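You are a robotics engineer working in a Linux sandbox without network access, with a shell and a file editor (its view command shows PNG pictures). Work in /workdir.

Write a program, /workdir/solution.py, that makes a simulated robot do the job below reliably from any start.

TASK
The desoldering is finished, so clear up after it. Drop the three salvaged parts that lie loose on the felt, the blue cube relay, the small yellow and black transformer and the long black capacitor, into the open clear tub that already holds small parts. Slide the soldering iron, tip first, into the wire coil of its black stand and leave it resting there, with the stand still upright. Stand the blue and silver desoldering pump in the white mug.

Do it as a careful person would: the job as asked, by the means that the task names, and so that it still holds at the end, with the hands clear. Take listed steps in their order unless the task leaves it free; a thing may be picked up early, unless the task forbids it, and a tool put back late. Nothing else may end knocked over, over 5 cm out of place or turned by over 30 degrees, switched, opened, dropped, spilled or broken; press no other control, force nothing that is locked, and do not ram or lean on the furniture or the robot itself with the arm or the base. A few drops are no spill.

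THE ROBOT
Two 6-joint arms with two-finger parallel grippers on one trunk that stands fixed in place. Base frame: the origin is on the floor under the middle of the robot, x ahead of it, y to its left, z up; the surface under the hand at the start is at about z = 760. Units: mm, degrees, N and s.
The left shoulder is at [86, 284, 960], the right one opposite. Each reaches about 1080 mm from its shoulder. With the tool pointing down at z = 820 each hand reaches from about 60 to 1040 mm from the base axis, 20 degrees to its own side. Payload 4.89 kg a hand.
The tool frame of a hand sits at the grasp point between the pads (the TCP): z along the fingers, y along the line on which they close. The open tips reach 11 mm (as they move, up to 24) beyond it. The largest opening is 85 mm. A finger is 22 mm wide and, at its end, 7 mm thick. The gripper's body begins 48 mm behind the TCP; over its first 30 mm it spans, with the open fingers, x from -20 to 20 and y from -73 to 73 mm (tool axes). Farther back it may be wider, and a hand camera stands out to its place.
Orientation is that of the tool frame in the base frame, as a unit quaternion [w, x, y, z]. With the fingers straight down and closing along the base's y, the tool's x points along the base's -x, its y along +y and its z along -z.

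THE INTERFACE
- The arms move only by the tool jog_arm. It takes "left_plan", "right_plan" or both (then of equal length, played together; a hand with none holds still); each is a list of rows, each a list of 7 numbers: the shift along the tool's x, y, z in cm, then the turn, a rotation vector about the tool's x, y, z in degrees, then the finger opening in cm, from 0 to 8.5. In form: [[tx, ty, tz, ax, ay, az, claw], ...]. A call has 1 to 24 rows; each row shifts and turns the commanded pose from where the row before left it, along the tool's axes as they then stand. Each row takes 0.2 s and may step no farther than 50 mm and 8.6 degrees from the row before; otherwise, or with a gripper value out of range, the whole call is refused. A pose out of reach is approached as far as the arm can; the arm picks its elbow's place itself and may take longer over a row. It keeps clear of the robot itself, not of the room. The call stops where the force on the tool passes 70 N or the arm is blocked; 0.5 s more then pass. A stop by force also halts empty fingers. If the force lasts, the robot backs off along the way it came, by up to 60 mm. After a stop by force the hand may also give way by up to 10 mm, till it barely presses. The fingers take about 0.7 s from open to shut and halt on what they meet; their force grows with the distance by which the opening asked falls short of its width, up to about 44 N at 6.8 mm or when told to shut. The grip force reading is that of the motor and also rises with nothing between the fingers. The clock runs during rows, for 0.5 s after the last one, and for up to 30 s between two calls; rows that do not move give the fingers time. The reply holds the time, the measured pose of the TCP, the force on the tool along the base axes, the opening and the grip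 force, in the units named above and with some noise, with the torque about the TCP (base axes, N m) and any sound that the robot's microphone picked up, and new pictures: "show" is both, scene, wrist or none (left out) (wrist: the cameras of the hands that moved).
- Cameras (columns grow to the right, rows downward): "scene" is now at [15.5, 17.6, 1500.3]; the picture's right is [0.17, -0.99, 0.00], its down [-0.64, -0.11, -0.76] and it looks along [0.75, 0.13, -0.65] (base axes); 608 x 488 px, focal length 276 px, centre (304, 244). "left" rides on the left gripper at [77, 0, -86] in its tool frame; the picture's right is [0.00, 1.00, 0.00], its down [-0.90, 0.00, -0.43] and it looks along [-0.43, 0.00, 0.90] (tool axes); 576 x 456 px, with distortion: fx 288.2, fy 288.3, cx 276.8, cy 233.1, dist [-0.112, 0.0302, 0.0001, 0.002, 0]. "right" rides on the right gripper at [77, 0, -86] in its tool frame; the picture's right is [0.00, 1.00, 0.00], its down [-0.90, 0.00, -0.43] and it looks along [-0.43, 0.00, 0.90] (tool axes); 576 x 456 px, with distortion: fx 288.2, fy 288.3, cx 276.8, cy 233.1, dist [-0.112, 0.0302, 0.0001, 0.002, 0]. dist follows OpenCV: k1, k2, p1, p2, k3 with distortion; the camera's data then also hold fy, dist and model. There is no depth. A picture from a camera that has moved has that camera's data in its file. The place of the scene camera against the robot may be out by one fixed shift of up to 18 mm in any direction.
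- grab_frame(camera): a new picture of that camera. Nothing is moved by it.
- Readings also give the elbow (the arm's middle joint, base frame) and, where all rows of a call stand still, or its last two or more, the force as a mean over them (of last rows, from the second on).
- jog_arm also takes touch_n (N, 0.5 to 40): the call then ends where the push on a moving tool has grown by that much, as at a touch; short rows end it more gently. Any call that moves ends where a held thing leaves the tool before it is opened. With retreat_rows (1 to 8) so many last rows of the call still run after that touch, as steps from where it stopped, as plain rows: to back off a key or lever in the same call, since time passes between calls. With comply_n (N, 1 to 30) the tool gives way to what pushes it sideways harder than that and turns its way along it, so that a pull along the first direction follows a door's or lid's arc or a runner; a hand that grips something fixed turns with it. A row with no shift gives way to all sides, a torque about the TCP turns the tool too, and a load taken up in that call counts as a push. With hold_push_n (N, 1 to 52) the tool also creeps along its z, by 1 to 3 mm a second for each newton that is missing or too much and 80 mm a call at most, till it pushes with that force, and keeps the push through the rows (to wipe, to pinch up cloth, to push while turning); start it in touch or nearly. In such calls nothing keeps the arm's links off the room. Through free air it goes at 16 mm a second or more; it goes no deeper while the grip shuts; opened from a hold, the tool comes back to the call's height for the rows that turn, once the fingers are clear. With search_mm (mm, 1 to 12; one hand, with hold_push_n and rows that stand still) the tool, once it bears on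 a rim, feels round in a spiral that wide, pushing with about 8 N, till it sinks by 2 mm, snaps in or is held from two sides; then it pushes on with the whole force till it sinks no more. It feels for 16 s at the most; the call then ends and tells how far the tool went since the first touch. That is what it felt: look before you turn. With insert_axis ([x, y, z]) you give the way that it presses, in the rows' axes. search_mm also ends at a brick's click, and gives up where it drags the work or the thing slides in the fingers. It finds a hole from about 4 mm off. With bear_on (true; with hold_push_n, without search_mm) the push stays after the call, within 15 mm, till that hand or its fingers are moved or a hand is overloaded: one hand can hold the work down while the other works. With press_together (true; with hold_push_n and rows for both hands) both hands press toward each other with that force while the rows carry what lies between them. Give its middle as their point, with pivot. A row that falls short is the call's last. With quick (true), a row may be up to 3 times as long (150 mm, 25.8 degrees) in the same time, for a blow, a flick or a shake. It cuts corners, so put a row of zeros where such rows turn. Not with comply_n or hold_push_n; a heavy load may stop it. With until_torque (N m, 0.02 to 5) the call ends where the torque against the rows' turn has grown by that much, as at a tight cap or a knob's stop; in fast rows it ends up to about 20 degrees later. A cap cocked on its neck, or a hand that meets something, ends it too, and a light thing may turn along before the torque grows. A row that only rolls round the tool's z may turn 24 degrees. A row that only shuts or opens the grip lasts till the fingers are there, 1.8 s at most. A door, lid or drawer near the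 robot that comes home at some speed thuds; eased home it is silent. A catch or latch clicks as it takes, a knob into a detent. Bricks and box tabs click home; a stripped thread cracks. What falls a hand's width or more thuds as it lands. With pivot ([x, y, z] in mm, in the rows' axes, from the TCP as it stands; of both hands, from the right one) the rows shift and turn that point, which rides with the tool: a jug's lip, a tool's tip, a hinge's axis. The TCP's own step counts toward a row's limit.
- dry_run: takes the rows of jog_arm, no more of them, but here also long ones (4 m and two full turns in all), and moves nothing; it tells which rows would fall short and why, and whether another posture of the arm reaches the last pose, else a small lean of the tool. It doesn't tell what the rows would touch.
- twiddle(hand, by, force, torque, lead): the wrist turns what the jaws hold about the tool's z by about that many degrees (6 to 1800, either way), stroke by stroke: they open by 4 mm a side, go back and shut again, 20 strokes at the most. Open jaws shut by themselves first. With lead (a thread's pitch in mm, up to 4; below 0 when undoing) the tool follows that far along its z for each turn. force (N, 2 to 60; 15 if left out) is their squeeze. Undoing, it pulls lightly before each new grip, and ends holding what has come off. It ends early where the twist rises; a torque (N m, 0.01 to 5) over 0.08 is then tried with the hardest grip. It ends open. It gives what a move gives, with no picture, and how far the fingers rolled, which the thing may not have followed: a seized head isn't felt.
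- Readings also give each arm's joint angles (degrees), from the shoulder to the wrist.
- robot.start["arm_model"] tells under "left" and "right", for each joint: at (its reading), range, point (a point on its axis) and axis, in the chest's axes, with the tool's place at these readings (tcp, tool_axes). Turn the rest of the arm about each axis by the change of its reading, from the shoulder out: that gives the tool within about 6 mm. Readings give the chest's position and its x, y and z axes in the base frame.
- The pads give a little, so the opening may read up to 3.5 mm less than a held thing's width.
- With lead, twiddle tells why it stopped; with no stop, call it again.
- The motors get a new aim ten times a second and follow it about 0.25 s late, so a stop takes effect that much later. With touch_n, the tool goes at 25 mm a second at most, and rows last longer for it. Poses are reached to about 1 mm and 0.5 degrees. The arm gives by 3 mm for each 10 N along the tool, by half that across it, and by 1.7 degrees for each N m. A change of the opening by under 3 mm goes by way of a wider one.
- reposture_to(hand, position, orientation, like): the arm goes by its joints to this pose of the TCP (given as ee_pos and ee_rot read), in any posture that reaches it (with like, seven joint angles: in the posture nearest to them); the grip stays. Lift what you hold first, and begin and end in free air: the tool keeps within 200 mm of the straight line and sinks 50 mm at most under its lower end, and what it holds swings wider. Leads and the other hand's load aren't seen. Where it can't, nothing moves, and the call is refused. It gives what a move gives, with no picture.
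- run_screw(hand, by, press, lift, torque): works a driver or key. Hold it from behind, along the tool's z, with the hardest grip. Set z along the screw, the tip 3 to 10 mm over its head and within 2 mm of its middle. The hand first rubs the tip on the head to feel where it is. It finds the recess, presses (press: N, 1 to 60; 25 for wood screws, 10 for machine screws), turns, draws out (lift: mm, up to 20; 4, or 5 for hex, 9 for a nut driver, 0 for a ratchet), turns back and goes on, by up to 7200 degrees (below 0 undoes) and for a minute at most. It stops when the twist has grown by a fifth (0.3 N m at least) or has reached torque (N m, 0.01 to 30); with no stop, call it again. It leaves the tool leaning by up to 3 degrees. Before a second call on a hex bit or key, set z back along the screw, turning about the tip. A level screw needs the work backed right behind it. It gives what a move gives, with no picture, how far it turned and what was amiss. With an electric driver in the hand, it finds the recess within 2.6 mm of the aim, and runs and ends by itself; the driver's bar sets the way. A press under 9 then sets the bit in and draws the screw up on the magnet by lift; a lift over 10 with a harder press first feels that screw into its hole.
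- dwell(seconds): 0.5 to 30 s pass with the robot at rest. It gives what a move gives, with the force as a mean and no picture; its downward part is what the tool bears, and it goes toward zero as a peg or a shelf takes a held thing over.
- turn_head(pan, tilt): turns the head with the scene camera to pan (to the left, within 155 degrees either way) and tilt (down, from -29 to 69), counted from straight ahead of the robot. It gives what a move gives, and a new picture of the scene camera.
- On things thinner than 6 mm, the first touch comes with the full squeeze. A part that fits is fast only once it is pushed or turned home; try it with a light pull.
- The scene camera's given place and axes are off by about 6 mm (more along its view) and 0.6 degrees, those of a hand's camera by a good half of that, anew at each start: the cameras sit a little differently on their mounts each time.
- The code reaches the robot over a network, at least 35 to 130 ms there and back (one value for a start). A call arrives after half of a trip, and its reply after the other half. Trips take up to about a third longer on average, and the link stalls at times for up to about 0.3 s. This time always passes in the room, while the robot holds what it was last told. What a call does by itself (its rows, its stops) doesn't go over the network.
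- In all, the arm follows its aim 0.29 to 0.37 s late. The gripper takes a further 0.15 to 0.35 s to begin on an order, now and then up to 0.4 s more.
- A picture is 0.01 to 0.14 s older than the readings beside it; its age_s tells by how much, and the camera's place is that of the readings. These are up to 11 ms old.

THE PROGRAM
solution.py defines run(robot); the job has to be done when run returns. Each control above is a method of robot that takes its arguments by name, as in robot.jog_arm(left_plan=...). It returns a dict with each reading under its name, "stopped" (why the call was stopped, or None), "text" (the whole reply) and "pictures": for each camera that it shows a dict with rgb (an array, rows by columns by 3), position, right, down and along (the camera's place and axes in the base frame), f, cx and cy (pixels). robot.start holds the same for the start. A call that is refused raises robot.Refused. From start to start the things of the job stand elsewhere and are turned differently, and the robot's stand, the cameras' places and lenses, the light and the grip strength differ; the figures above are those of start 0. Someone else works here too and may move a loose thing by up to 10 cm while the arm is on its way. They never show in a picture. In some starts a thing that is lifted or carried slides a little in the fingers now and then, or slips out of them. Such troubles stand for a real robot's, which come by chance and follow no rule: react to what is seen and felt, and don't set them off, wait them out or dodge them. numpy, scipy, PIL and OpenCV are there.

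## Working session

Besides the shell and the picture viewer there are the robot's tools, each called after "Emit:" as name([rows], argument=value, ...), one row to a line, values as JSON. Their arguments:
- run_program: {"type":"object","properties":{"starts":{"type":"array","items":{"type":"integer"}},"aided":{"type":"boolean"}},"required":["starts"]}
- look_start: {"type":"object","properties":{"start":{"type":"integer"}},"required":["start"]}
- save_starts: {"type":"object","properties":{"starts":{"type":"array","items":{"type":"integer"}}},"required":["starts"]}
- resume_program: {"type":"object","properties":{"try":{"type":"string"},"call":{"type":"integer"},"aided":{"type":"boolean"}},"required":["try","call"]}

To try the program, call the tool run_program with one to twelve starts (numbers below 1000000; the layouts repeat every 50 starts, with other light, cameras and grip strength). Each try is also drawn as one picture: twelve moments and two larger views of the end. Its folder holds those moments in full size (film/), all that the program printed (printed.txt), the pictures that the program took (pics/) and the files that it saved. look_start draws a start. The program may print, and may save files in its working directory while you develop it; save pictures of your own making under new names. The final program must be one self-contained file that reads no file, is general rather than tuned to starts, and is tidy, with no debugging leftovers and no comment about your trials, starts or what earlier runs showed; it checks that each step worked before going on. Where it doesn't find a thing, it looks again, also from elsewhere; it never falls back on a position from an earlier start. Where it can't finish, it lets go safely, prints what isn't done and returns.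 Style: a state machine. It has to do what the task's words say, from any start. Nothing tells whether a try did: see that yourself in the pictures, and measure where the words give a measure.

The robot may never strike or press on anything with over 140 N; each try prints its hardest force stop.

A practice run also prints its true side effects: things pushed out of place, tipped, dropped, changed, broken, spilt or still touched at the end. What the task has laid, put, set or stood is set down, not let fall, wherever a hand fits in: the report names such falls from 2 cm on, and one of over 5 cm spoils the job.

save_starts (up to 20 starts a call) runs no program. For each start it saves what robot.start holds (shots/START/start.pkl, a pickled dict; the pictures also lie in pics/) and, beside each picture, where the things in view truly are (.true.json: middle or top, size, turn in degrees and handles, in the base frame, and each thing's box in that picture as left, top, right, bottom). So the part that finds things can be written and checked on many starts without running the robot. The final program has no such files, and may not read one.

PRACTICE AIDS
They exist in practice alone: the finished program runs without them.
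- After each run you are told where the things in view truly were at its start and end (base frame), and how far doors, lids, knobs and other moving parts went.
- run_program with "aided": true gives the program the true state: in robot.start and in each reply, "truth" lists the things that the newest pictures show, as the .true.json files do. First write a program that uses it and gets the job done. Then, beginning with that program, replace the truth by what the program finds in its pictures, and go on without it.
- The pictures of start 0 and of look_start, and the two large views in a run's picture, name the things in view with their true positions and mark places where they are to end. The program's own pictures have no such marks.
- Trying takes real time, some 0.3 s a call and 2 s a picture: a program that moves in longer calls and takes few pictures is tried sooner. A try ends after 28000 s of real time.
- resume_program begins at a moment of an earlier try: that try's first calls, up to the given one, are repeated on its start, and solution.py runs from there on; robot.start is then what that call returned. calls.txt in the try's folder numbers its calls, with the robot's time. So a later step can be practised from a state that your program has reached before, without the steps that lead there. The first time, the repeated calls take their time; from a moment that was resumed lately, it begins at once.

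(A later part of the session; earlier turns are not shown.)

```bash
cd /workdir && cat src/c_view.py src/d_things.py
```

```text
# ---------------------------------------------------------------- pictures

FELT = np.array([150.0, 69.0, 67.0], np.float32)


def ramp(x, low, high):
    """0 at `low`, 1 at `high`, straight between them."""
    return np.clip((x - low) / (high - low), 0, 1).astype(np.float32)


def given_place(picture):
    u, _, v = np.linalg.svd(np.column_stack([picture['right'], picture['down'], picture['along']]))
    return pose(picture['position'], u @ v)


class View:
    """A picture of a hand camera, with its lens, its place and what colour each pixel has."""

    def __init__(self, picture, hand, tool, opening, mount):
        self.rgb, self.hand, self.tool, self.opening = picture['rgb'], hand, tool, opening
        self.focal = np.array([picture['f'], picture.get('fy', picture['f'])])
        self.centre = np.array([picture['cx'], picture['cy']])
        self.lens = np.array(picture.get('dist', np.zeros(5)), float)
        self.correct(mount)
        self.classify()

    def correct(self, mount):
        """Take the camera to sit at this pose in the tool's frame."""
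        self.place = self.tool @ mount
        self.eye = self.place[:3, 3]

    def distort(self, x, y):
        k1, k2, p1, p2, k3 = self.lens
        r = x * x + y * y
        gain = 1 + r * (k1 + r * (k2 + r * k3))
        return x * gain + 2 * p1 * x * y + p2 * (r + 2 * x * x), y * gain + p1 * (r + 2 * y * y) + 2 * p2 * x * y

    def project(self, points):
        q = (points - self.eye) @ self.place[:3, :3]
        depth = np.maximum(q[..., 2], 1e-3)
        x, y = self.distort(np.clip(q[..., 0] / depth, -2, 2), np.clip(q[..., 1] / depth, -2, 2))
        return np.stack([x, y], -1) * self.focal + self.centre

    def on_plane(self, pixels, z):
        """Where these pixels' rays meet the height z."""
        goal = (np.asarray(pixels, float) - self.centre) / self.focal
        x, y = goal[..., 0], goal[..., 1]
        for _ in range(8):
            a, b = self.distort(x, y)
            x, y = x + goal[..., 0] - a, y + goal[..., 1] - b
        ray = np.stack([x, y, np.ones_like(x)], -1) @ self.place[:3, :3].T
        return self.eye + ray * ((z - self.eye[2]) / ray[..., 2])[..., None]

    def sample(self, image, points):
        """The image's values where a grid of points shows in it; 0 outside."""
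        return cv2.remap(image, self.project(points).astype(np.float32), None, cv2.INTER_LINEAR)

    def outline(self, solids):
        """The pixels that these convex solids cover."""
        mask = np.zeros(self.rgb.shape[:2], np.uint8)
        for points in solids:
            cv2.fillConvexPoly(mask, cv2.convexHull(self.project(points).round().astype(np.int32)), 1)
        return mask

    def unhidden(self):
        """1 where the hand's own fingers are not in the way."""
        y, z = self.opening / 2, finger_reach(self.opening)
        fingers = []
        for s in (1, -1):
            fingers += [box((-12, 12), (s * y, s * (y + 8)), (z, z - 38)),
                        np.vstack([box((-12, 12), (s * (y + 2), s * (y + 13)), [z - 35]),
                                   box((-18, 18), (s * (y + 2), s * (y + 31)), [z - 49]),
                                   box((-18, 18), (s * 6, s * 70), [-70])])]
        hidden = cv2.dilate(self.outline([apply(self.tool, f) for f in fingers]), np.ones((7, 7), np.uint8))
        hidden[int(0.89 * len(hidden)):] = 1
        return 1 - hidden.astype(np.float32)

    def classify(self):
        """Grade each pixel for each colour, with the felt as the reference for light and cast."""
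        self.seen = self.unhidden()
        rgb = cv2.GaussianBlur(self.rgb.astype(np.float32), (0, 0), 0.6) + 1
        red = (rgb[..., 0] > 1.7 * rgb[..., 1:].max(-1)) & (rgb[..., 0] > 50)
        if red.sum() > 2000:
            rgb *= FELT / np.median(rgb[red], 0)
        r, g, b = np.moveaxis(rgb, -1, 0)
        redness = (r - (g + b) / 2) / (r + (g + b) / 2 + 6)
        amber = (g - b) / (g + 20)
        blue = ramp((b - np.maximum(r, g)) / (b + 20), 0.1, 0.3)
        yellow = ramp(amber, 0.12, 0.3) * ramp(g / r, 0.55, 0.7) * ramp(g / r, 1.2, 1.05)
        green = ramp((g - r) / (g + 20), 0.1, 0.22)
        plain = (1 - ramp(redness, 0.1, 0.24)) * (1 - blue) * (1 - yellow) * (1 - green)
        felt = ramp(redness, 0.08, 0.18) * ramp(amber, 0.3, 0.15) * ramp(amber, -0.3, -0.15)
        self.colours = dict(felt=felt, blue=blue, yellow=yellow, grey=plain, white=plain * ramp(g, 85, 125),
                            black=plain * ramp(g, 115, 85), coal=plain * ramp(g, 150, 120),
                            amber=np.maximum(yellow, plain * ramp(g, 115, 85)), any=1 - felt,
                            ink=np.maximum(plain, ramp(rgb.max(-1), 58, 42)))
        self.light = np.log(b + 10)
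        bare = cv2.morphologyEx((felt > 0.5).astype(np.uint8), cv2.MORPH_CLOSE, np.ones((2, 2), np.uint8))
        _, parts, stats, _ = cv2.connectedComponentsWithStats(cv2.erode(bare, np.ones((3, 3), np.uint8)))
        self.bare = ((parts > 0) & (stats[parts, cv2.CC_STAT_AREA] > 400)) * self.seen


def felt_matches(views, step=1.25, half=16, reach=12):
    """Rows (view, pixel, other view, pixel) of spots of felt that show in two views."""
    grid = floor_grid(380, 1020, -520, 520, TABLE, step)
    layers = []
    for view in views:
        shade = view.sample(np.log(view.rgb[..., :2].sum(-1, dtype=np.float32) + 20), grid)
        mask = (view.sample(cv2.morphologyEx(view.bare, cv2.MORPH_CLOSE, np.ones((7, 7))), grid) > 0.99)
        mask = mask.astype(np.float32)
        fine, coarse = (cv2.GaussianBlur(shade * mask, (0, 0), s) / (cv2.GaussianBlur(mask, (0, 0), s) + 1e-4)
                        for s in (1.2, 5.0))
        layers.append(((fine - coarse) * mask, cv2.blur(mask, (2 * half + 1,) * 2) > 0.98))
    wide, rows = half + reach, []
    lattice = np.zeros(grid.shape[:2], bool)
    lattice[wide:-wide:20, wide:-wide:20] = True
    for (i, (a, a_whole)), (j, (b, b_whole)) in itertools.combinations(enumerate(layers), 2):
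        spots = np.argwhere(lattice & a_whole & b_whole)
        for r, c in spots[::len(spots) // 90 + 1]:
            match = cv2.matchTemplate(b[r - wide:r + wide + 1, c - wide:c + wide + 1],
                                      a[r - half:r + half + 1, c - half:c + half + 1], cv2.TM_CCOEFF_NORMED)
            _, best, _, (x, y) = cv2.minMaxLoc(match)
            if best > 0.55 and 0 < min(x, y) and max(x, y) < 2 * reach:
                vertex = [(p - n) / (2 * (p - 2 * m + n) - 1e-9) for p, m, n in
                          (match[y - 1:y + 2, x], match[y, x - 1:x + 2])]
                offset = step * np.array([y - reach + vertex[0], x - reach + vertex[1], 0])
                rows.append((i, *views[i].project(grid[r, c]), j, *views[j].project(grid[r, c] + offset)))
    return np.array(rows).reshape(-1, 6)


def calibrate(views, mounts):
    """Better mounts for the cameras: those with which all views agree on the felt's pattern."""
    rows = felt_matches(views)
    spread = np.array([3, 3, 4, 0.4, 0.4, 0.4] * 2 + [0.5])

    def corrected(x):
        return {hand: mounts[hand] @ shift(*c[:3]) @ turn(*c[3:]) for hand, c in zip(HANDS, (x[:6], x[6:12]))}

    def misfit(x):
        ends, trial = np.zeros((2, len(rows), 3)), corrected(x)
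        for k, view in enumerate(views):
            view.correct(trial[view.hand])
            for side in (0, 1):
                mine = rows[:, 3 * side] == k
                ends[side, mine] = view.on_plane(rows[mine, 3 * side + 1:3 * side + 3], TABLE + x[12])
        error = (ends[0] - ends[1])[:, :2]
        return np.r_[(error / (1 + dot(error, error) / 4)[:, None] ** 0.4).ravel(), x / spread]

    x = least_squares(misfit, np.zeros(13), x_scale=spread, max_nfev=15).x
    misfit(x)
    return corrected(x)

# ---------------------------------------------------------------- finding things

def climb(score, steps, rounds=5):
    """The offsets from zero that maximise a score, by ever finer trial steps along each axis."""
    x = np.zeros(len(steps))
    best = score(x)
    for fineness in 0.5 ** np.arange(rounds):
        for _ in range(10):
            start = x
            for move in np.diag(steps) * fineness:
                for trial in (x + move, x - move):
                    if (value := score(trial)) > best:
                        x, best = trial, value
                        break
            if x is start:
                break
            if (value := score(2 * x - start)) > best:
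                x, best = 2 * x - start, value
    return x


def from_above(views, images, grid):
    """One map of the bench from these views' images, and where it is known."""
    total, weight = 0, 1e-9
    for view, image in zip(views, images):
        pixels = view.project(grid).astype(np.float32)
        sharpness = (300.0 / np.linalg.norm(grid - view.eye, axis=-1)) ** 2
        share = cv2.remap(view.seen, pixels, None, cv2.INTER_LINEAR) * sharpness
        total = total + np.atleast_3d(cv2.remap(image, pixels, None, cv2.INTER_LINEAR)) * share[..., None]
        weight = weight + share
    return (total / weight[..., None]).astype(np.float32), weight > 0.01


def around(point, reach):
    return point[0] - reach, point[0] + reach, point[1] - reach, point[1] + reach


def rod(*profile):
    """Pieces of a round thing along x, from rows (from, to, radius there, radius here, colour)."""
    return [(np.vstack([ring(r0, a, 16), ring(r1, b, 16)])[:, [2, 0, 1]], colour) for a, b, r0, r1, colour in profile]


class Solid:
    """A thing's shape as convex pieces of known colour, to be laid over the pictures."""
    least = 0.3

    def __init__(self, name, pieces, balls, rest, level, anchor, symmetry=360, plan=None):
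        self.name, self.pieces, self.balls = name, pieces, np.array(balls, float)
        self.rest, self.level, self.anchor, self.symmetry = rest, level, anchor, symmetry
        self.corners = np.vstack([p for p, _ in pieces])
        self.middle = (self.corners.min(0) + self.corners.max(0)) / 2
        self.length = np.ptp(self.corners, axis=0).max()
        self.probes = self.footprint(pieces[:plan])

    def footprint(self, pieces):
        """For each colour, points that have it when the thing lies on the felt and is seen from above."""
        labels = np.zeros((600, 600), np.uint8)
        names = ['felt'] + sorted({colour for _, colour in pieces})
        for points, colour in pieces:
            cv2.fillConvexPoly(labels, cv2.convexHull((points[:, :2] + 300).round().astype(np.int32)),
                               names.index(colour))
        away = ndimage.distance_transform_edt(labels == 0)
        areas = [(away > 5) & (away < 9)] + [labels == k for k in range(1, len(names))]
        spots = [np.argwhere(area)[:, ::-1] - 300.0 for area in areas]
        spots[0] = spots[0][np.argsort(np.arctan2(*spots[0].T))]
        return {name: s[np.linspace(0, len(s) - 1, 48).astype(int)] for name, s in zip(names, spots)}

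    def loneliness(self, sectors):
        """How free the thing lies, from the felt's share around it; small things must lie free all round."""
        return sectors.mean(-1) * (0.25 + 0.75 * sectors.min(-1) if self.length < 50 else 1)

    def candidates(self, views, area):
        """The likeliest poses on the felt inside an area (x0, x1, y0, y1), best first."""
        step, names = 2.0, list(self.probes)
        pad = self.length + 12
        grid = floor_grid(area[0] - pad, area[1] + pad, area[2] - pad, area[3] + pad, TABLE + self.level, step)
        maps, known = from_above(views, [np.dstack([v.colours[n] for n in names]) for v in views], grid)
        maps[~known] = 0.45
        colour, point = self.anchor
        stride, edge = (1 if self.length < 50 else 2), int(pad / step)
        seeds = np.zeros(known.shape, bool)
        seeds[edge:-edge:stride, edge:-edge:stride] = True
        seeds = np.argwhere(seeds & known & (maps[..., names.index(colour)] > 0.3))
        found = []
        for yaw in np.arange(0, self.symmetry, min(15.0, 900 / self.length)):
            spin, score = turn(z=yaw)[:2, :2], 1.0
            for k, name in enumerate(names):
                offsets = np.round((self.probes[name] - point) @ spin.T / step).astype(int)
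                grades = maps[seeds[:, :1] + offsets[:, 0], seeds[:, 1:] + offsets[:, 1], k]
                score = score * (0.05 + (grades.mean(1) if k else self.loneliness(grades.reshape(-1, 16, 3).mean(2))))
            found += [(score[i], yaw, *grid[tuple(seeds[i])][:2]) for i in np.argsort(-score)[:150]]
        chosen = []
        for score, yaw, x, y in sorted(found, reverse=True):
            T = shift(x, y, TABLE + self.rest) @ turn(z=yaw) @ shift(-point[0], -point[1])
            if len(chosen) == 4 or score < 0.4 * max(found)[0]:
                break
            if all(self.apart(T, other) for other in chosen):
                chosen.append(T)
        return chosen

    def apart(self, A, B):
        distance = np.linalg.norm(apply(A, self.middle) - apply(B, self.middle))
        return distance > max(20, self.length / 3) or (self.symmetry == 360 and gap(A, B)[1] > 45)

    def overlay(self, view, T):
        """A function that paints the pieces at a pose near T, and the colour grades under that canvas."""
        pixels = view.project(apply(T, self.corners))
        size = np.array(view.seen.shape[::-1])
        low = np.clip(pixels.min(0) - 30, 0, size - 2).astype(int)
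        high = np.clip(pixels.max(0) + 30, low + 2, size).astype(int)
        zoom = int(np.clip(np.sqrt(150000 / np.prod(high - low)), 1, 4))

        def cut(image):
            return cv2.resize(image[low[1]:high[1], low[0]:high[0]], None, fx=zoom, fy=zoom)

        names = sorted({colour for _, colour in self.pieces})
        splits = np.cumsum([len(p) for p, _ in self.pieces])[:-1]
        centres = np.array([p.mean(0) for p, _ in self.pieces])
        seen = cut(view.seen)

        def paint(T):
            canvas = np.zeros(seen.shape, np.uint8)
            corners = ((view.project(apply(T, self.corners)) - low + 0.5) * zoom - 0.5) * 16
            corners = np.split(corners.round().astype(np.int32), splits)
            for k in np.argsort(-np.linalg.norm(apply(T, centres) - view.eye, axis=1)):
                cv2.fillConvexPoly(canvas, cv2.convexHull(corners[k]), 1 + names.index(self.pieces[k][1]), shift=4)
            return canvas

        return paint, seen, [cut(view.colours[n]) for n in ['felt'] + names], zoom

    def fit(self, views, T, place=None, steps=None, stiffness=0.0):
        """The pose near T that covers the thing best; `place` turns offsets into poses."""
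        if place is None:
            def place(x):
                return shift(x[0], x[1]) @ T @ shift(*self.middle) @ turn(z=x[2]) @ shift(*-self.middle)
            steps = (2, 2, 300 / self.length)
        layers = []
        for view in views:
            paint, seen, grades, zoom = self.overlay(view, T)
            layers.append((paint, [(2 * grade - 1) * seen / zoom ** 2 for grade in grades[1:]]))

        def score(x):
            total, U = -np.sum(stiffness * x * x), place(x)
            for paint, gains in layers:
                canvas = paint(U)
                for k, gain in enumerate(gains):
                    mask = cv2.compare(canvas, k + 1, cv2.CMP_EQ)
                    total += cv2.mean(gain, mask)[0] * cv2.countNonZero(mask)
            return total

        return place(climb(score, steps))

    def fit_free(self, views, T, station, stiffness=(0.1, 0.1, 0.1, 0.1, 0.1)):
        """The same for a long tool that is off the felt: it may shift, and turn about a station on its axis."""
        def place(x):
            return T @ shift(station) @ shift(*x[:3]) @ turn(0, *x[3:]) @ shift(-station)
        return self.fit(views, T, place, (2, 1, 1, 1.5, 1), np.array(stiffness))

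    def quality(self, views, T, alone=True):
        """From 0 to 1: how well the worst of the colours agrees, and whether felt lies around."""
        hits, areas, around = 0, 0, []
        for view in views:
            paint, seen, grades, zoom = self.overlay(view, T)
            canvas = paint(T)
            masks = [canvas == k for k in range(1, len(grades))]
            hits = hits + np.array([(grade * seen)[mask].sum() for grade, mask in zip(grades[1:], masks)]) / zoom ** 2
            areas = areas + np.array([seen[mask].sum() for mask in masks]) / zoom ** 2
            away = cv2.distanceTransform((canvas == 0).astype(np.uint8), cv2.DIST_L2, 3) / zoom
            halo = (away > 2) & (away < 6)
            if halo.any():
                spots = np.argwhere(halo)
                sector = (np.arctan2(*(spots - spots.mean(0)).T) * 8 / np.pi % 16).astype(int) % 16
                felt, known = (np.bincount(sector, w[halo], 16) for w in (grades[0] * seen, seen))
                around.append(self.loneliness((felt + 1) / (known + 1)))
        return float(np.min(hits / (areas + 5)) * (np.mean(around or 0) if alone else 1))

    def showing(self, views, T, count=3):
        """The views that show a thing at T best."""
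        def worth(view):
            points = apply(T, self.corners)
            share = view.sample(view.seen, points[None]).mean()
            return share ** 3 / np.linalg.norm(points.mean(0) - view.eye) if share > 0.35 else 0
        return sorted((v for v in views if worth(v)), key=worth, reverse=True)[:count]

    def find(self, views, area, allowed=lambda T: True):
        """The best (quality, pose) in the area."""
        results = [(0.0, None)]
        for T in filter(allowed, self.candidates(views, area)):
            best = self.showing(views, T)
            if best:
                T = self.fit(best, T)
                results.append((self.quality(best, T), T))
        return max(results, key=lambda r: r[0])

    def track(self, views, T):
        """The best (quality, pose) close to T."""
        views = self.showing(views, T)
        if not views:
            return 0.0, None
        T = self.fit(views, T)
        return self.quality(views, T), T


class Vessel:
    """An open round vessel, known by its light rim and by the colour inside it."""

    def __init__(self, name, radius, height, lip, inside, least, balls):
        self.name, self.radius, self.height = name, radius, height
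        self.lip, self.inside, self.least = lip, inside, least
        self.balls, self.middle = np.array(balls, float), np.array([0, 0, height / 2])

    def find(self, views, area, allowed=lambda T: True):
        """The best (quality, pose) in the area."""
        step = 1.0 if area[1] - area[0] < 300 else 2.0
        edge = int(self.radius / step) + 8
        pad = edge * step
        grid = floor_grid(area[0] - pad, area[1] + pad, area[2] - pad, area[3] + pad, TABLE + self.height, step)
        angles = np.linspace(0, 2 * np.pi, 48, endpoint=False)
        total, count = 0, 0
        for view in views:
            pixels = view.project(grid).astype(np.float32)
            light, seen, inside = (cv2.remap(image, pixels, None, cv2.INTER_LINEAR)
                                   for image in (view.light, view.seen, view.colours[self.inside]))
            for angle in angles:
                def at(image, radius):
                    r, c = (edge + int(round(radius * f(angle) / step)) for f in (np.cos, np.sin))
                    return image[r:len(image) - 2 * edge + r, c:image.shape[1] - 2 * edge + c]
                sides = np.maximum(at(light, self.radius - self.lip) + 0.05 * (self.inside == 'felt'),
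                                   at(light, self.radius + self.lip) + 0.1) - 0.1
                visible = at(seen, self.radius + self.lip) * at(seen, self.radius - self.lip)
                ridge = ramp(at(light, self.radius) - sides, 0.05, 0.4)
                total = total + visible * ridge * (0.3 + 0.7 * at(inside, self.radius - self.lip - 2))
                count = count + visible
        score = cv2.GaussianBlur(total / (count + 12), (0, 0), 0.7)
        r, c = np.unravel_index(np.argmax(score), score.shape)
        return float(score[r, c]), shift(*grid[r + edge, c + edge, :2], TABLE)

    def track(self, views, T):
        """The best (quality, pose) close to T."""
        return self.find(views, around(T[:3, 3], 125))


def wall(radii, heights, size, count):
    """Balls that stand for the wall of a round vessel."""
    return np.vstack([np.column_stack([ring(r, z, count), np.full(count, size)]) for r, z in zip(radii, heights)])


RELAY = Solid('relay', [(box((-7.8, 7.8), (-7.6, 7.6), (0, 15)), 'blue')], [(0, 0, 7, 10)],
              rest=0, level=11, anchor=('blue', (0, 0)), symmetry=90)
TRANSFORMER = Solid('transformer', [(box((-8, 8), (-3.5, 3.5), (1, 14)), 'amber'),
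                                    (box((-6, 6), (3.5, 6.5), (3, 12)), 'yellow'),
                                    (box((-6, 6), (-6.5, -3.5), (3, 12)), 'yellow')], [(0, 0, 7, 10)],
                    rest=0, level=10, anchor=('amber', (0, 0)), symmetry=180)
CAPACITOR = Solid('capacitor', rod((-16.5, 16.5, 6.3, 6.3, 'ink')), beads((-11, 0, 0), (11, 0, 0), 7, 3),
                  rest=6.3, level=7, anchor=('ink', (0, 0)), symmetry=180)
IRON = Solid('iron', rod((0, 12, 0.7, 2, 'grey'), (12, 59, 4, 3.7, 'grey'), (59, 68, 6.5, 6.5, 'grey'),
                         (68, 86, 8.5, 10, 'black'), (86, 90, 11.3, 11.3, 'white'), (90, 104, 11, 9, 'black'),
                         (104, 142.5, 9, 9.4, 'black'), (142.5, 185, 9.6, 9.6, 'white'),
                         (185, 206.5, 9.6, 7.7, 'white'), (206.5, 244, 6.3, 4, 'black')),
             np.vstack([beads((4, 0, 0), (56, 0, 0), 5, 6), beads((72, 0, 0), (236, 0, 0), 11, 12)]),
             rest=11.3, level=13, anchor=('white', (172, 0)))
PUMP = Solid('pump', rod((0, 10, 1.7, 2.7, 'grey'), (10, 87, 9.6, 10, 'grey'), (87, 132, 10.5, 10.5, 'blue'),
                         (132, 156, 10, 10, 'any'), (156, 207, 10, 10, 'blue')),
             np.vstack([[(4, 0, 0, 4)], beads((20, 0, 0), (198, 0, 0), 11, 14)]),
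             rest=10.5, level=12, anchor=('blue', (118, 0)))
# The coil's frame in the stand's: the origin in the mouth, x out of it along the coil.
COIL = shift(-12.5, 54.4, 107.5) @ turn(z=90) @ turn(y=-52)
STAND = Solid('stand', [(box((0, 67.5), (-39, 39), (0, 14)), 'coal'),
                        (np.vstack([box((-67.5, 4), (-39, 39), [0]), box([2], (-38.3, 38.3), [35]),
                                    box([-66.5], (-38.3, 38.3), [18])]), 'coal')]
              + [(apply(COIL, p), colour) for p, colour in rod((-16, 0, 15.5, 17.5, 'black'))],
              [(x, y, 8, 26) for x in (-46, 0, 46) for y in (-18, 18)]
              + list(moved(COIL, beads((-75, 0, 0), (-8, 0, 0), np.linspace(10, 19, 5), 5))),
              rest=0, level=18, anchor=('coal', (0, 0)), plan=2)
TUB = Vessel('tub', 50.3, 56, 4.0, 'felt', 0.12, wall((50, 48, 46), (52, 36, 20), 4, 36))
MUG = Vessel('mug', 37.0, 95, 4.5, 'grey', 0.2,
             np.vstack([wall((36,) * 4, (90, 68, 46, 24), 6, 20), wall((62, 62), (66, 40), 16, 16)]))
PARTS = (RELAY, TRANSFORMER, CAPACITOR)
BENCH = (380, 1020, -480, 520)
```

```bash
cd /workdir && cat src/e_robot.py src/f_bench.py src/g_chores.py
```

```text
# ---------------------------------------------------------------- moving and looking

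PARK = {hand: shift(380, 400 * SIDE[hand], HIGH) @ downward(180) for hand in HANDS}


class Body:
    """The robot, with moves that are checked against the room."""
    MARGIN = 12.0

    def __init__(self, robot):
        self.robot, self.state = robot, robot.start
        self.arms = {hand: Arm(hand) for hand in HANDS}
        self.claw = {hand: 85.0 for hand in HANDS}
        self.load = {hand: np.zeros((0, 4)) for hand in HANDS}
        self.mounts = {hand: inverse(self.tool(hand)) @ given_place(robot.start['pictures'][hand]) for hand in HANDS}
        self.room = Room()

    def tool(self, hand):
        w, x, y, z = self.state[hand + '_ee_rot']
        return pose(self.state[hand + '_ee_pos'], Rotation.from_quat([x, y, z, w]).as_matrix())

    def joints(self, hand):
        return np.delete(np.array(self.state[hand + '_joint angles'], float), 2)

    def width(self, hand):
        return self.state[hand + '_width']

    def view(self, hand, picture):
        return View(picture, hand, self.tool(hand), self.width(hand), self.mounts[hand])

    def look(self, hand):
        return self.view(hand, self.robot.grab_frame(camera=hand)['pictures'][hand])

    def balls(self, hand, q, extra):
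        """The balls of the links and those given in the tool frame, for rows of joint angles."""
        T, links = self.arms[hand].forward(q)
        centres = extra[:, :3] @ T[:, :3, :3].transpose(0, 2, 1) + T[:, None, :3, 3]
        return links, np.dstack([centres, np.broadcast_to(extra[:, 3], centres.shape[:2])])

    def clearance(self, hand, q, opening=None, load=None, ignore=(), pads=True, parked=False):
        """For rows of joint angles, the least free space around the arm, the hand and its load."""
        opening = self.width(hand) if opening is None else opening
        extra = [hand_balls(opening), self.load[hand] if load is None else load]
        links, front = self.balls(hand, q, np.vstack(extra + [finger_balls(opening)] * pads))
        other = OTHER[hand]
        posture = self.arms[other].joints(PARK[other]) if parked else self.joints(other)
        rest = np.concatenate(self.balls(other, posture[None], hand_balls(85.0)), 1)[0] + (0, 0, 0, 20)
        trunk = beads((0, 0, 700), (0, 0, 1560), 130, 9)
        space = [self.room.clearance(links, [rest]) - 8, links[:, 10:, 2] - links[:, 10:, 3] - TABLE - 30,
                 self.room.clearance(front, [rest, trunk], ignore), front[..., 2] - front[..., 3] - TABLE]
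        camera = front[:, len(extra[0]) - 2:, None]
        space.append((np.linalg.norm(camera[..., :3] - links[:, None, 10:25, :3], axis=-1)
                      - camera[..., 3] - links[:, None, 10:25, 3]).min(-1))
        space.append(links[:, -4:-3, 0] - 200)
        return np.concatenate(space, 1).min(1)

    def judge(self, hand, poses, **how):
        """The clearance at each of these tool poses; far below zero where one is out of reach."""
        arm = self.arms[hand]
        q = arm.joints(np.asarray(poses))
        result = np.full(len(q), -999.0)
        reached = np.flatnonzero(arm.slack(q) > 0)
        for some in np.array_split(reached, len(reached) // 200 + 1):
            if len(some):
                result[some] = self.clearance(hand, q[some], **how)
        return result

    def rank(self, hand, costs, poses, least, count=1, **how):
        """The best (cost, index) of these rows of tool poses; tight room, joints near a limit and a long way cost more."""
        costs, poses, arm = np.asarray(costs, float), np.asarray(poses), self.arms[hand]
        q = arm.joints(poses)
        slack = arm.slack(q).min(1)
        way = np.abs((q[:, 0] - self.joints(hand)) / (1, 1, 1, 2, 2, 3)).max(1)
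        costs = costs + np.maximum(14 - slack, 0) + way / 10
        order, best = [k for k in np.argsort(costs) if slack[k] > 2], []
        for first in range(0, len(order), 60):
            some = order[first:first + 60]
            if len(best) == count and best[-1][0] <= costs[some[0]]:
                break
            room = self.judge(hand, poses[some].reshape(-1, 4, 4), **how).reshape(len(some), -1).min(1)
            best += [(costs[k] + 2 * max(least + 9 - r, 0), k) for k, r in zip(some, room) if r >= least]
            best = sorted(best)[:count]
        return best

    def route(self, hand, goal):
        """Joint angles along a free way to a tool pose, or None."""
        arm, here = self.arms[hand], self.tool(hand)
        ends = np.array([arm.joints(here), arm.joints(goal)])
        if np.isnan(ends).any():
            return None
        needed = min(self.MARGIN, self.clearance(hand, ends).min() - 1.0)
        rises = [(), (0, 40), (40, 40), (40, 0), (0, 100), (100, 0), (100, 100), (60, 180), (180, 60), (180, 180)]
        vias = [[arm.joints(shift(z=h) @ T) for h, T in zip(rise, (here, goal)) if h] for rise in rises]
        random = np.random.default_rng(0)
        for spread in np.linspace(8, 45, 300):
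            middles = [ends[0] + t * (ends[1] - ends[0]) for t in ((0.5,), (0.2, 0.8))[random.integers(2)]]
            jump = random.normal(0, spread, 6) * (0.6, 0.6, 0.6, 1, 1, 0.5) - (0, spread / 2, 0, 0, 0, 0)
            vias.append([np.clip(m + jump, arm.LOW, arm.HIGH) for m in middles])
        for via in vias:
            stops = np.array([ends[0], *via, ends[1]])
            if np.isnan(stops).any():
                continue
            steps = [int(np.abs((b - a) / (1, 1, 1, 2, 2, 3)).max()) + 1 for a, b in zip(stops, stops[1:])]
            q = np.vstack([np.linspace(a, b, n, endpoint=False) for a, b, n in zip(stops, stops[1:], steps)]
                          + [ends[1]])
            if self.clearance(hand, q[::6]).min() >= needed and self.clearance(hand, q).min() >= needed:
                return q
        return None

    def follow(self, hand, poses, step, **options):
        """Jog through these poses, `step` mm a row at most. Returns why it stopped, or None."""
        stops = [poses[0]]
        for T, following in zip(poses[1:], list(poses[2:]) + [None]):
            distance, angle = (np.inf, 0) if following is None else gap(stops[-1], following)
            if distance > step or angle > min(8.0, step / 4):
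                stops += list(between(stops[-1], T, step * 1.001, 8.01)[1:])
        rows = []
        for A, B in zip(stops, stops[1:]):
            D = inverse(A) @ B
            spin = Rotation.from_matrix(D[:3, :3]).as_rotvec(degrees=True)
            rows.append([float(v) for v in (*D[:3, 3] / 10, *spin, self.claw[hand] / 10)])
        for some in np.array_split(np.array(rows), (len(rows) - 1) // 24 + 1):
            self.state = self.robot.jog_arm(**{hand + '_plan': some.tolist()}, **options)
            if self.state['stopped']:
                return self.state['stopped']
        return None

    def slide(self, hand, goal, step=15.0, **options):
        """Go straight to a pose. Returns why the move stopped, or None."""
        return self.follow(hand, [self.tool(hand), goal], step, **options)

    def settle(self, hand, goal):
        """Take out what is left between the tool and a pose close by."""
        distance, angle = gap(self.tool(hand), goal)
        if distance > 0.8 or angle > 0.4:
            self.slide(hand, goal)

    def travel(self, hand, goal, step=36.0):
        q = self.route(hand, goal)
        if q is None:
            raise Trouble(f'no free way for the {hand} hand')
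        stopped = self.follow(hand, self.arms[hand].forward(q)[0], step)
        if stopped:
            raise Trouble(stopped)

    def set_claw(self, hand, opening):
        self.claw[hand] = float(np.clip(opening, 0, 85))
        self.state = self.robot.jog_arm(**{hand + '_plan': [[0] * 6 + [self.claw[hand] / 10]] * 2})


    def park(self, hand):
        if gap(self.tool(hand), PARK[hand])[0] > 10:
            self.travel(hand, PARK[hand])

    def gaze(self, hand, point, sights, distance):
        """Look at a point, along one of these lines of sight or as near to one as the room allows."""
        offset = np.array([20.0, 0.0, distance])
        eye = self.mounts[hand][:3, 3]
        if not len(self.load[hand]) and self.claw[hand] < 85 and self.judge(hand, [self.tool(hand)], opening=85.0) > 5:
            self.set_claw(hand, 85)
        turns = np.array([downward(*angles) for angles in itertools.product(
            range(0, 360, 30), range(-45, 46, 15), range(-45, 46, 15))])
        off = np.degrees(np.arccos(np.clip(turns[:, :3, :3] @ unit(offset - eye) @ unit(sights).T, -1, 1))).min(1)
        poses = np.array([shift(*point) @ R @ shift(*-offset) for R in turns[off < 40]])
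        ray = beads(eye, offset - 70 * unit(offset - eye), 0, 8)
        for _, k in self.rank(hand, off[off < 40], poses[:, None], 15, 4, load=np.vstack([self.load[hand], ray])):
            if self.route(hand, poses[k]) is not None:
                self.travel(hand, poses[k])
                return [self.look(hand)]
        return []

class Bench:
    """Where the things are, and the looking that finds them."""

    def __init__(self, body):
        self.body, self.places, self.views = body, {}, []

    def note(self, model, T):
        self.places[model] = T
        self.body.room.put(model.name, moved(T, model.balls))

    def forget(self, model):
        self.places.pop(model, None)
        self.body.room.things.pop(model.name, None)

    def tour(self, views):
        """Pictures of the whole bench: first from above all that may stand there, then from close by."""
        body = self.body
        for hand in HANDS:
            body.park(hand)
        for hand, side in SIDE.items():
            for T in (shift(790, side * 190, HIGH) @ downward(side * -45, 18),
                      shift(480, side * 250, HIGH) @ downward(180, 8)):
                body.travel(hand, T)
                views.append(body.look(hand))
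            body.park(hand)
        body.room.carve(views)
        for hand, side in SIDE.items():
            for x, y, yaw, pitch in ((600, 60, -90, -10), (700, -20, 90, 15)):
                poses = [shift(x - back, side * (y - over), 960 + up) @ downward(side * yaw, pitch)
                         for up in (0, 40, 80, 150) for over in (0, 60, 120) for back in (0, 80)]
                for k in np.flatnonzero(body.judge(hand, poses) > 25)[:1]:
                    body.travel(hand, poses[k])
                    views.append(body.look(hand))
            body.park(hand)
        return views

    def survey(self, models, first):
        """Map the bench and find these things on it."""
        body = self.body
        self.views = self.tour([body.look(hand) for hand in HANDS if first])
        if first:
            body.mounts = calibrate(self.views, body.mounts)
        body.room.carve(self.views)
        for name, balls in list(body.room.things.items()):
            body.room.put(name, balls)
        for model in models:
            if not self.search(model, self.views, BENCH):
                self.forget(model)

    def vacant(self, model, T):
        """Whether a small part at T would be neither in a vessel nor a piece of a larger thing."""
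        point = apply(T, model.middle)[:2]
        for other, place in self.places.items():
            if model in PARTS and other not in PARTS:
                balls = moved(place, other.balls) if isinstance(other, Solid) else np.r_[place[:3, 3], other.radius][None]
                if (np.linalg.norm(balls[:, :2] - point, axis=1) < balls[:, 3] + 3).any():
                    return False
        return True

    def search(self, model, views, area):
        quality, T = model.find(views, area, lambda T: self.vacant(model, T))
        if quality >= model.least:
            self.note(model, T)
        return quality >= model.least

    def update(self, model, views):
        """Take a thing's place from new views, which may show it moved. Returns whether they show it."""
        quality, T = model.track(views, self.places[model])
        if quality >= 1.5 * model.least:
            self.note(model, T)
            return True
        return self.search(model, views, around(apply(self.places[model], model.middle), 130))

    def seek(self, model, hand, point):
        """Look for a thing about a point, from above and from two sides. Returns whether it was found."""
        views = []
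        for sight in (-UP, heading(40) - 1.5 * UP, heading(-40) - 1.5 * UP):
            views += self.body.gaze(hand, np.r_[point[:2], TABLE], [sight], 260)
            if views and self.search(model, views, around(point, 200)):
                self.views += views
                return True
        return False

    def clutter(self, grips, width, opening):
        """For each grip, the share of the felt under the fingers that something else covers."""
        z = finger_reach(opening)
        ys = np.linspace(width / 2 + 5, opening / 2 + 9, 6)
        spots = np.array([apply(G, box(np.linspace(-13, 13, 7), np.r_[ys, -ys], [z])) for G in grips])
        spots[..., 2] = TABLE + 3
        distance = [np.linalg.norm(view.eye - spots[0, 0]) for view in self.views]
        covered, known = 0, 1e-9
        for view, d in zip(self.views, distance):
            weight = view.sample(view.seen, spots) * (200 / d) ** 4
            covered, known = covered + weight * view.sample(view.colours['any'], spots), known + weight
        return ramp(covered / known, 0.3, 0.7).mean(1)

# ---------------------------------------------------------------- the chores

def pinch(point, R, width, opening):
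    """The tool pose, turned like R, that closes on a point with the fingertips just off the felt."""
    tips = TABLE + 2.0 + 11.0 * abs(R[2, 0]) + (opening / 2 + 6.0) * abs(R[2, 1])
    return shift(*point) @ R @ shift(z=(point[2] - tips) / -R[2, 2] - finger_reach(width))


class PartChore:
    """A loose part goes into the tub."""
    target, lift, loosen = TUB, 60.0, 8.0
    stops, slack = (70.0,), 25.0
    LEANS = [(yaw, pitch, roll) for yaw in range(0, 360, 20) for pitch in range(-36, 37, 12) for roll in (0, -12, 12, -24, 24)]

    def __init__(self, thing, width, turns, rolls):
        self.thing, self.width, self.opening, self.turns, self.rolls = thing, width, width + 16, turns, rolls
        self.text = f'the {thing.name} into the tub'
        self.leans = [((abs(pitch) + abs(roll)) / 3, downward(yaw, pitch, roll)) for yaw, pitch, roll in self.LEANS]

    def grips(self, T):
        """Pairs (cost, tool pose) for taking the thing where it lies."""
        return [(abs(pitch) / 3 + abs(skew) + 1.5 * abs(roll),
                 pinch(apply(T, self.thing.middle), downward(yaw_of(T) + yaw + skew, pitch, roll), self.width, self.opening))
                for yaw in self.turns for skew in (0, -12, 12, -24, 24) for pitch in range(-48, 49, 8) for roll in self.rolls]

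    def seats(self, place, hold):
        """Triples (cost, tool pose at the end, way out) for bringing the thing to a target at `place`."""
        back = shift(*-apply(hold, self.thing.middle))
        return [(cost + (height - 27) * 1.2, shift(*place[:3, 3] + height * UP + (62 - height) * R[:3, 2] * (1, 1, 0)) @ R @ back,
                 unit(UP - R[:3, 2])) for cost, R in self.leans for height in (27, 36, 46)]


class RodChore:
    """A long tool is taken from above, with the fingers slanted towards its front end."""
    opening, lift, loosen = 40.0, 110.0, 20.0

    def grips(self, T):
        grips = []
        for cost, station in self.stations:
            point = apply(T, (station, 0, 0))
            grips += [(cost + abs(slant - 30) / 4, pinch(point, downward(yaw_of(T) + 180, slant), self.width, 0))
                      for slant in (40, 30, 20, 10, 0, -15)]
            grips += [(cost + 14 + abs(slant - 20) / 4, pinch(point, downward(yaw_of(T), -slant), self.width, 0))
                      for slant in (20, 10, 0, -15)]
        return grips


class IronChore(RodChore):
    """The iron is slid into the coil until its grip bears on the collar."""
    thing, target, text = IRON, STAND, 'the soldering iron into its stand'
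    width, stations = 18.5, ((0, 132), (3, 120), (3, 145))
    DEPTH = 68.0
    stops, slack = (DEPTH + 24, 24.0), 5.0

    def seats(self, place, hold):
        coil = place @ COIL
        return [(abs(roll) / 6, coil @ shift(-self.DEPTH) @ turn(x=roll) @ inverse(hold), coil[:3, 0])
                for roll in range(-90, 91, 10)]

    def rests(self, place):
        """Poses in which the thing may rest in a target at `place`."""
        return [place @ COIL @ turn(y=sag) @ shift(-self.DEPTH) for sag in (0, 4)]


class PumpChore(RodChore):
    """The pump is stood on its nozzle, close to leaning on the mug's rim."""
    thing, target, text = PUMP, MUG, 'the desoldering pump into the mug'
    width, stations = 20.0, ((0, 176), (12, 122))
    FLOOR, LEAN = 8.0, 12.0
    stops, slack = (112.0,), 12.0

    def seats(self, place, hold):
        return [(abs(roll) / 6, place @ shift(z=self.FLOOR) @ turn(z=yaw) @ turn(y=self.LEAN - 90) @ turn(x=roll)
                 @ inverse(hold), UP) for yaw in range(0, 360, 15) for roll in (0, -40, 40)]

    def rests(self, place):
        """Poses in which the thing may rest in a target at `place`."""
        return [place @ turn(z=yaw) @ shift(24 - 87 * np.tan(np.radians(lean)), 0, self.FLOOR) @ turn(y=lean - 90)
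                for lean in (12, 19, 26, 32) for yaw in range(0, 360, 12)]
```

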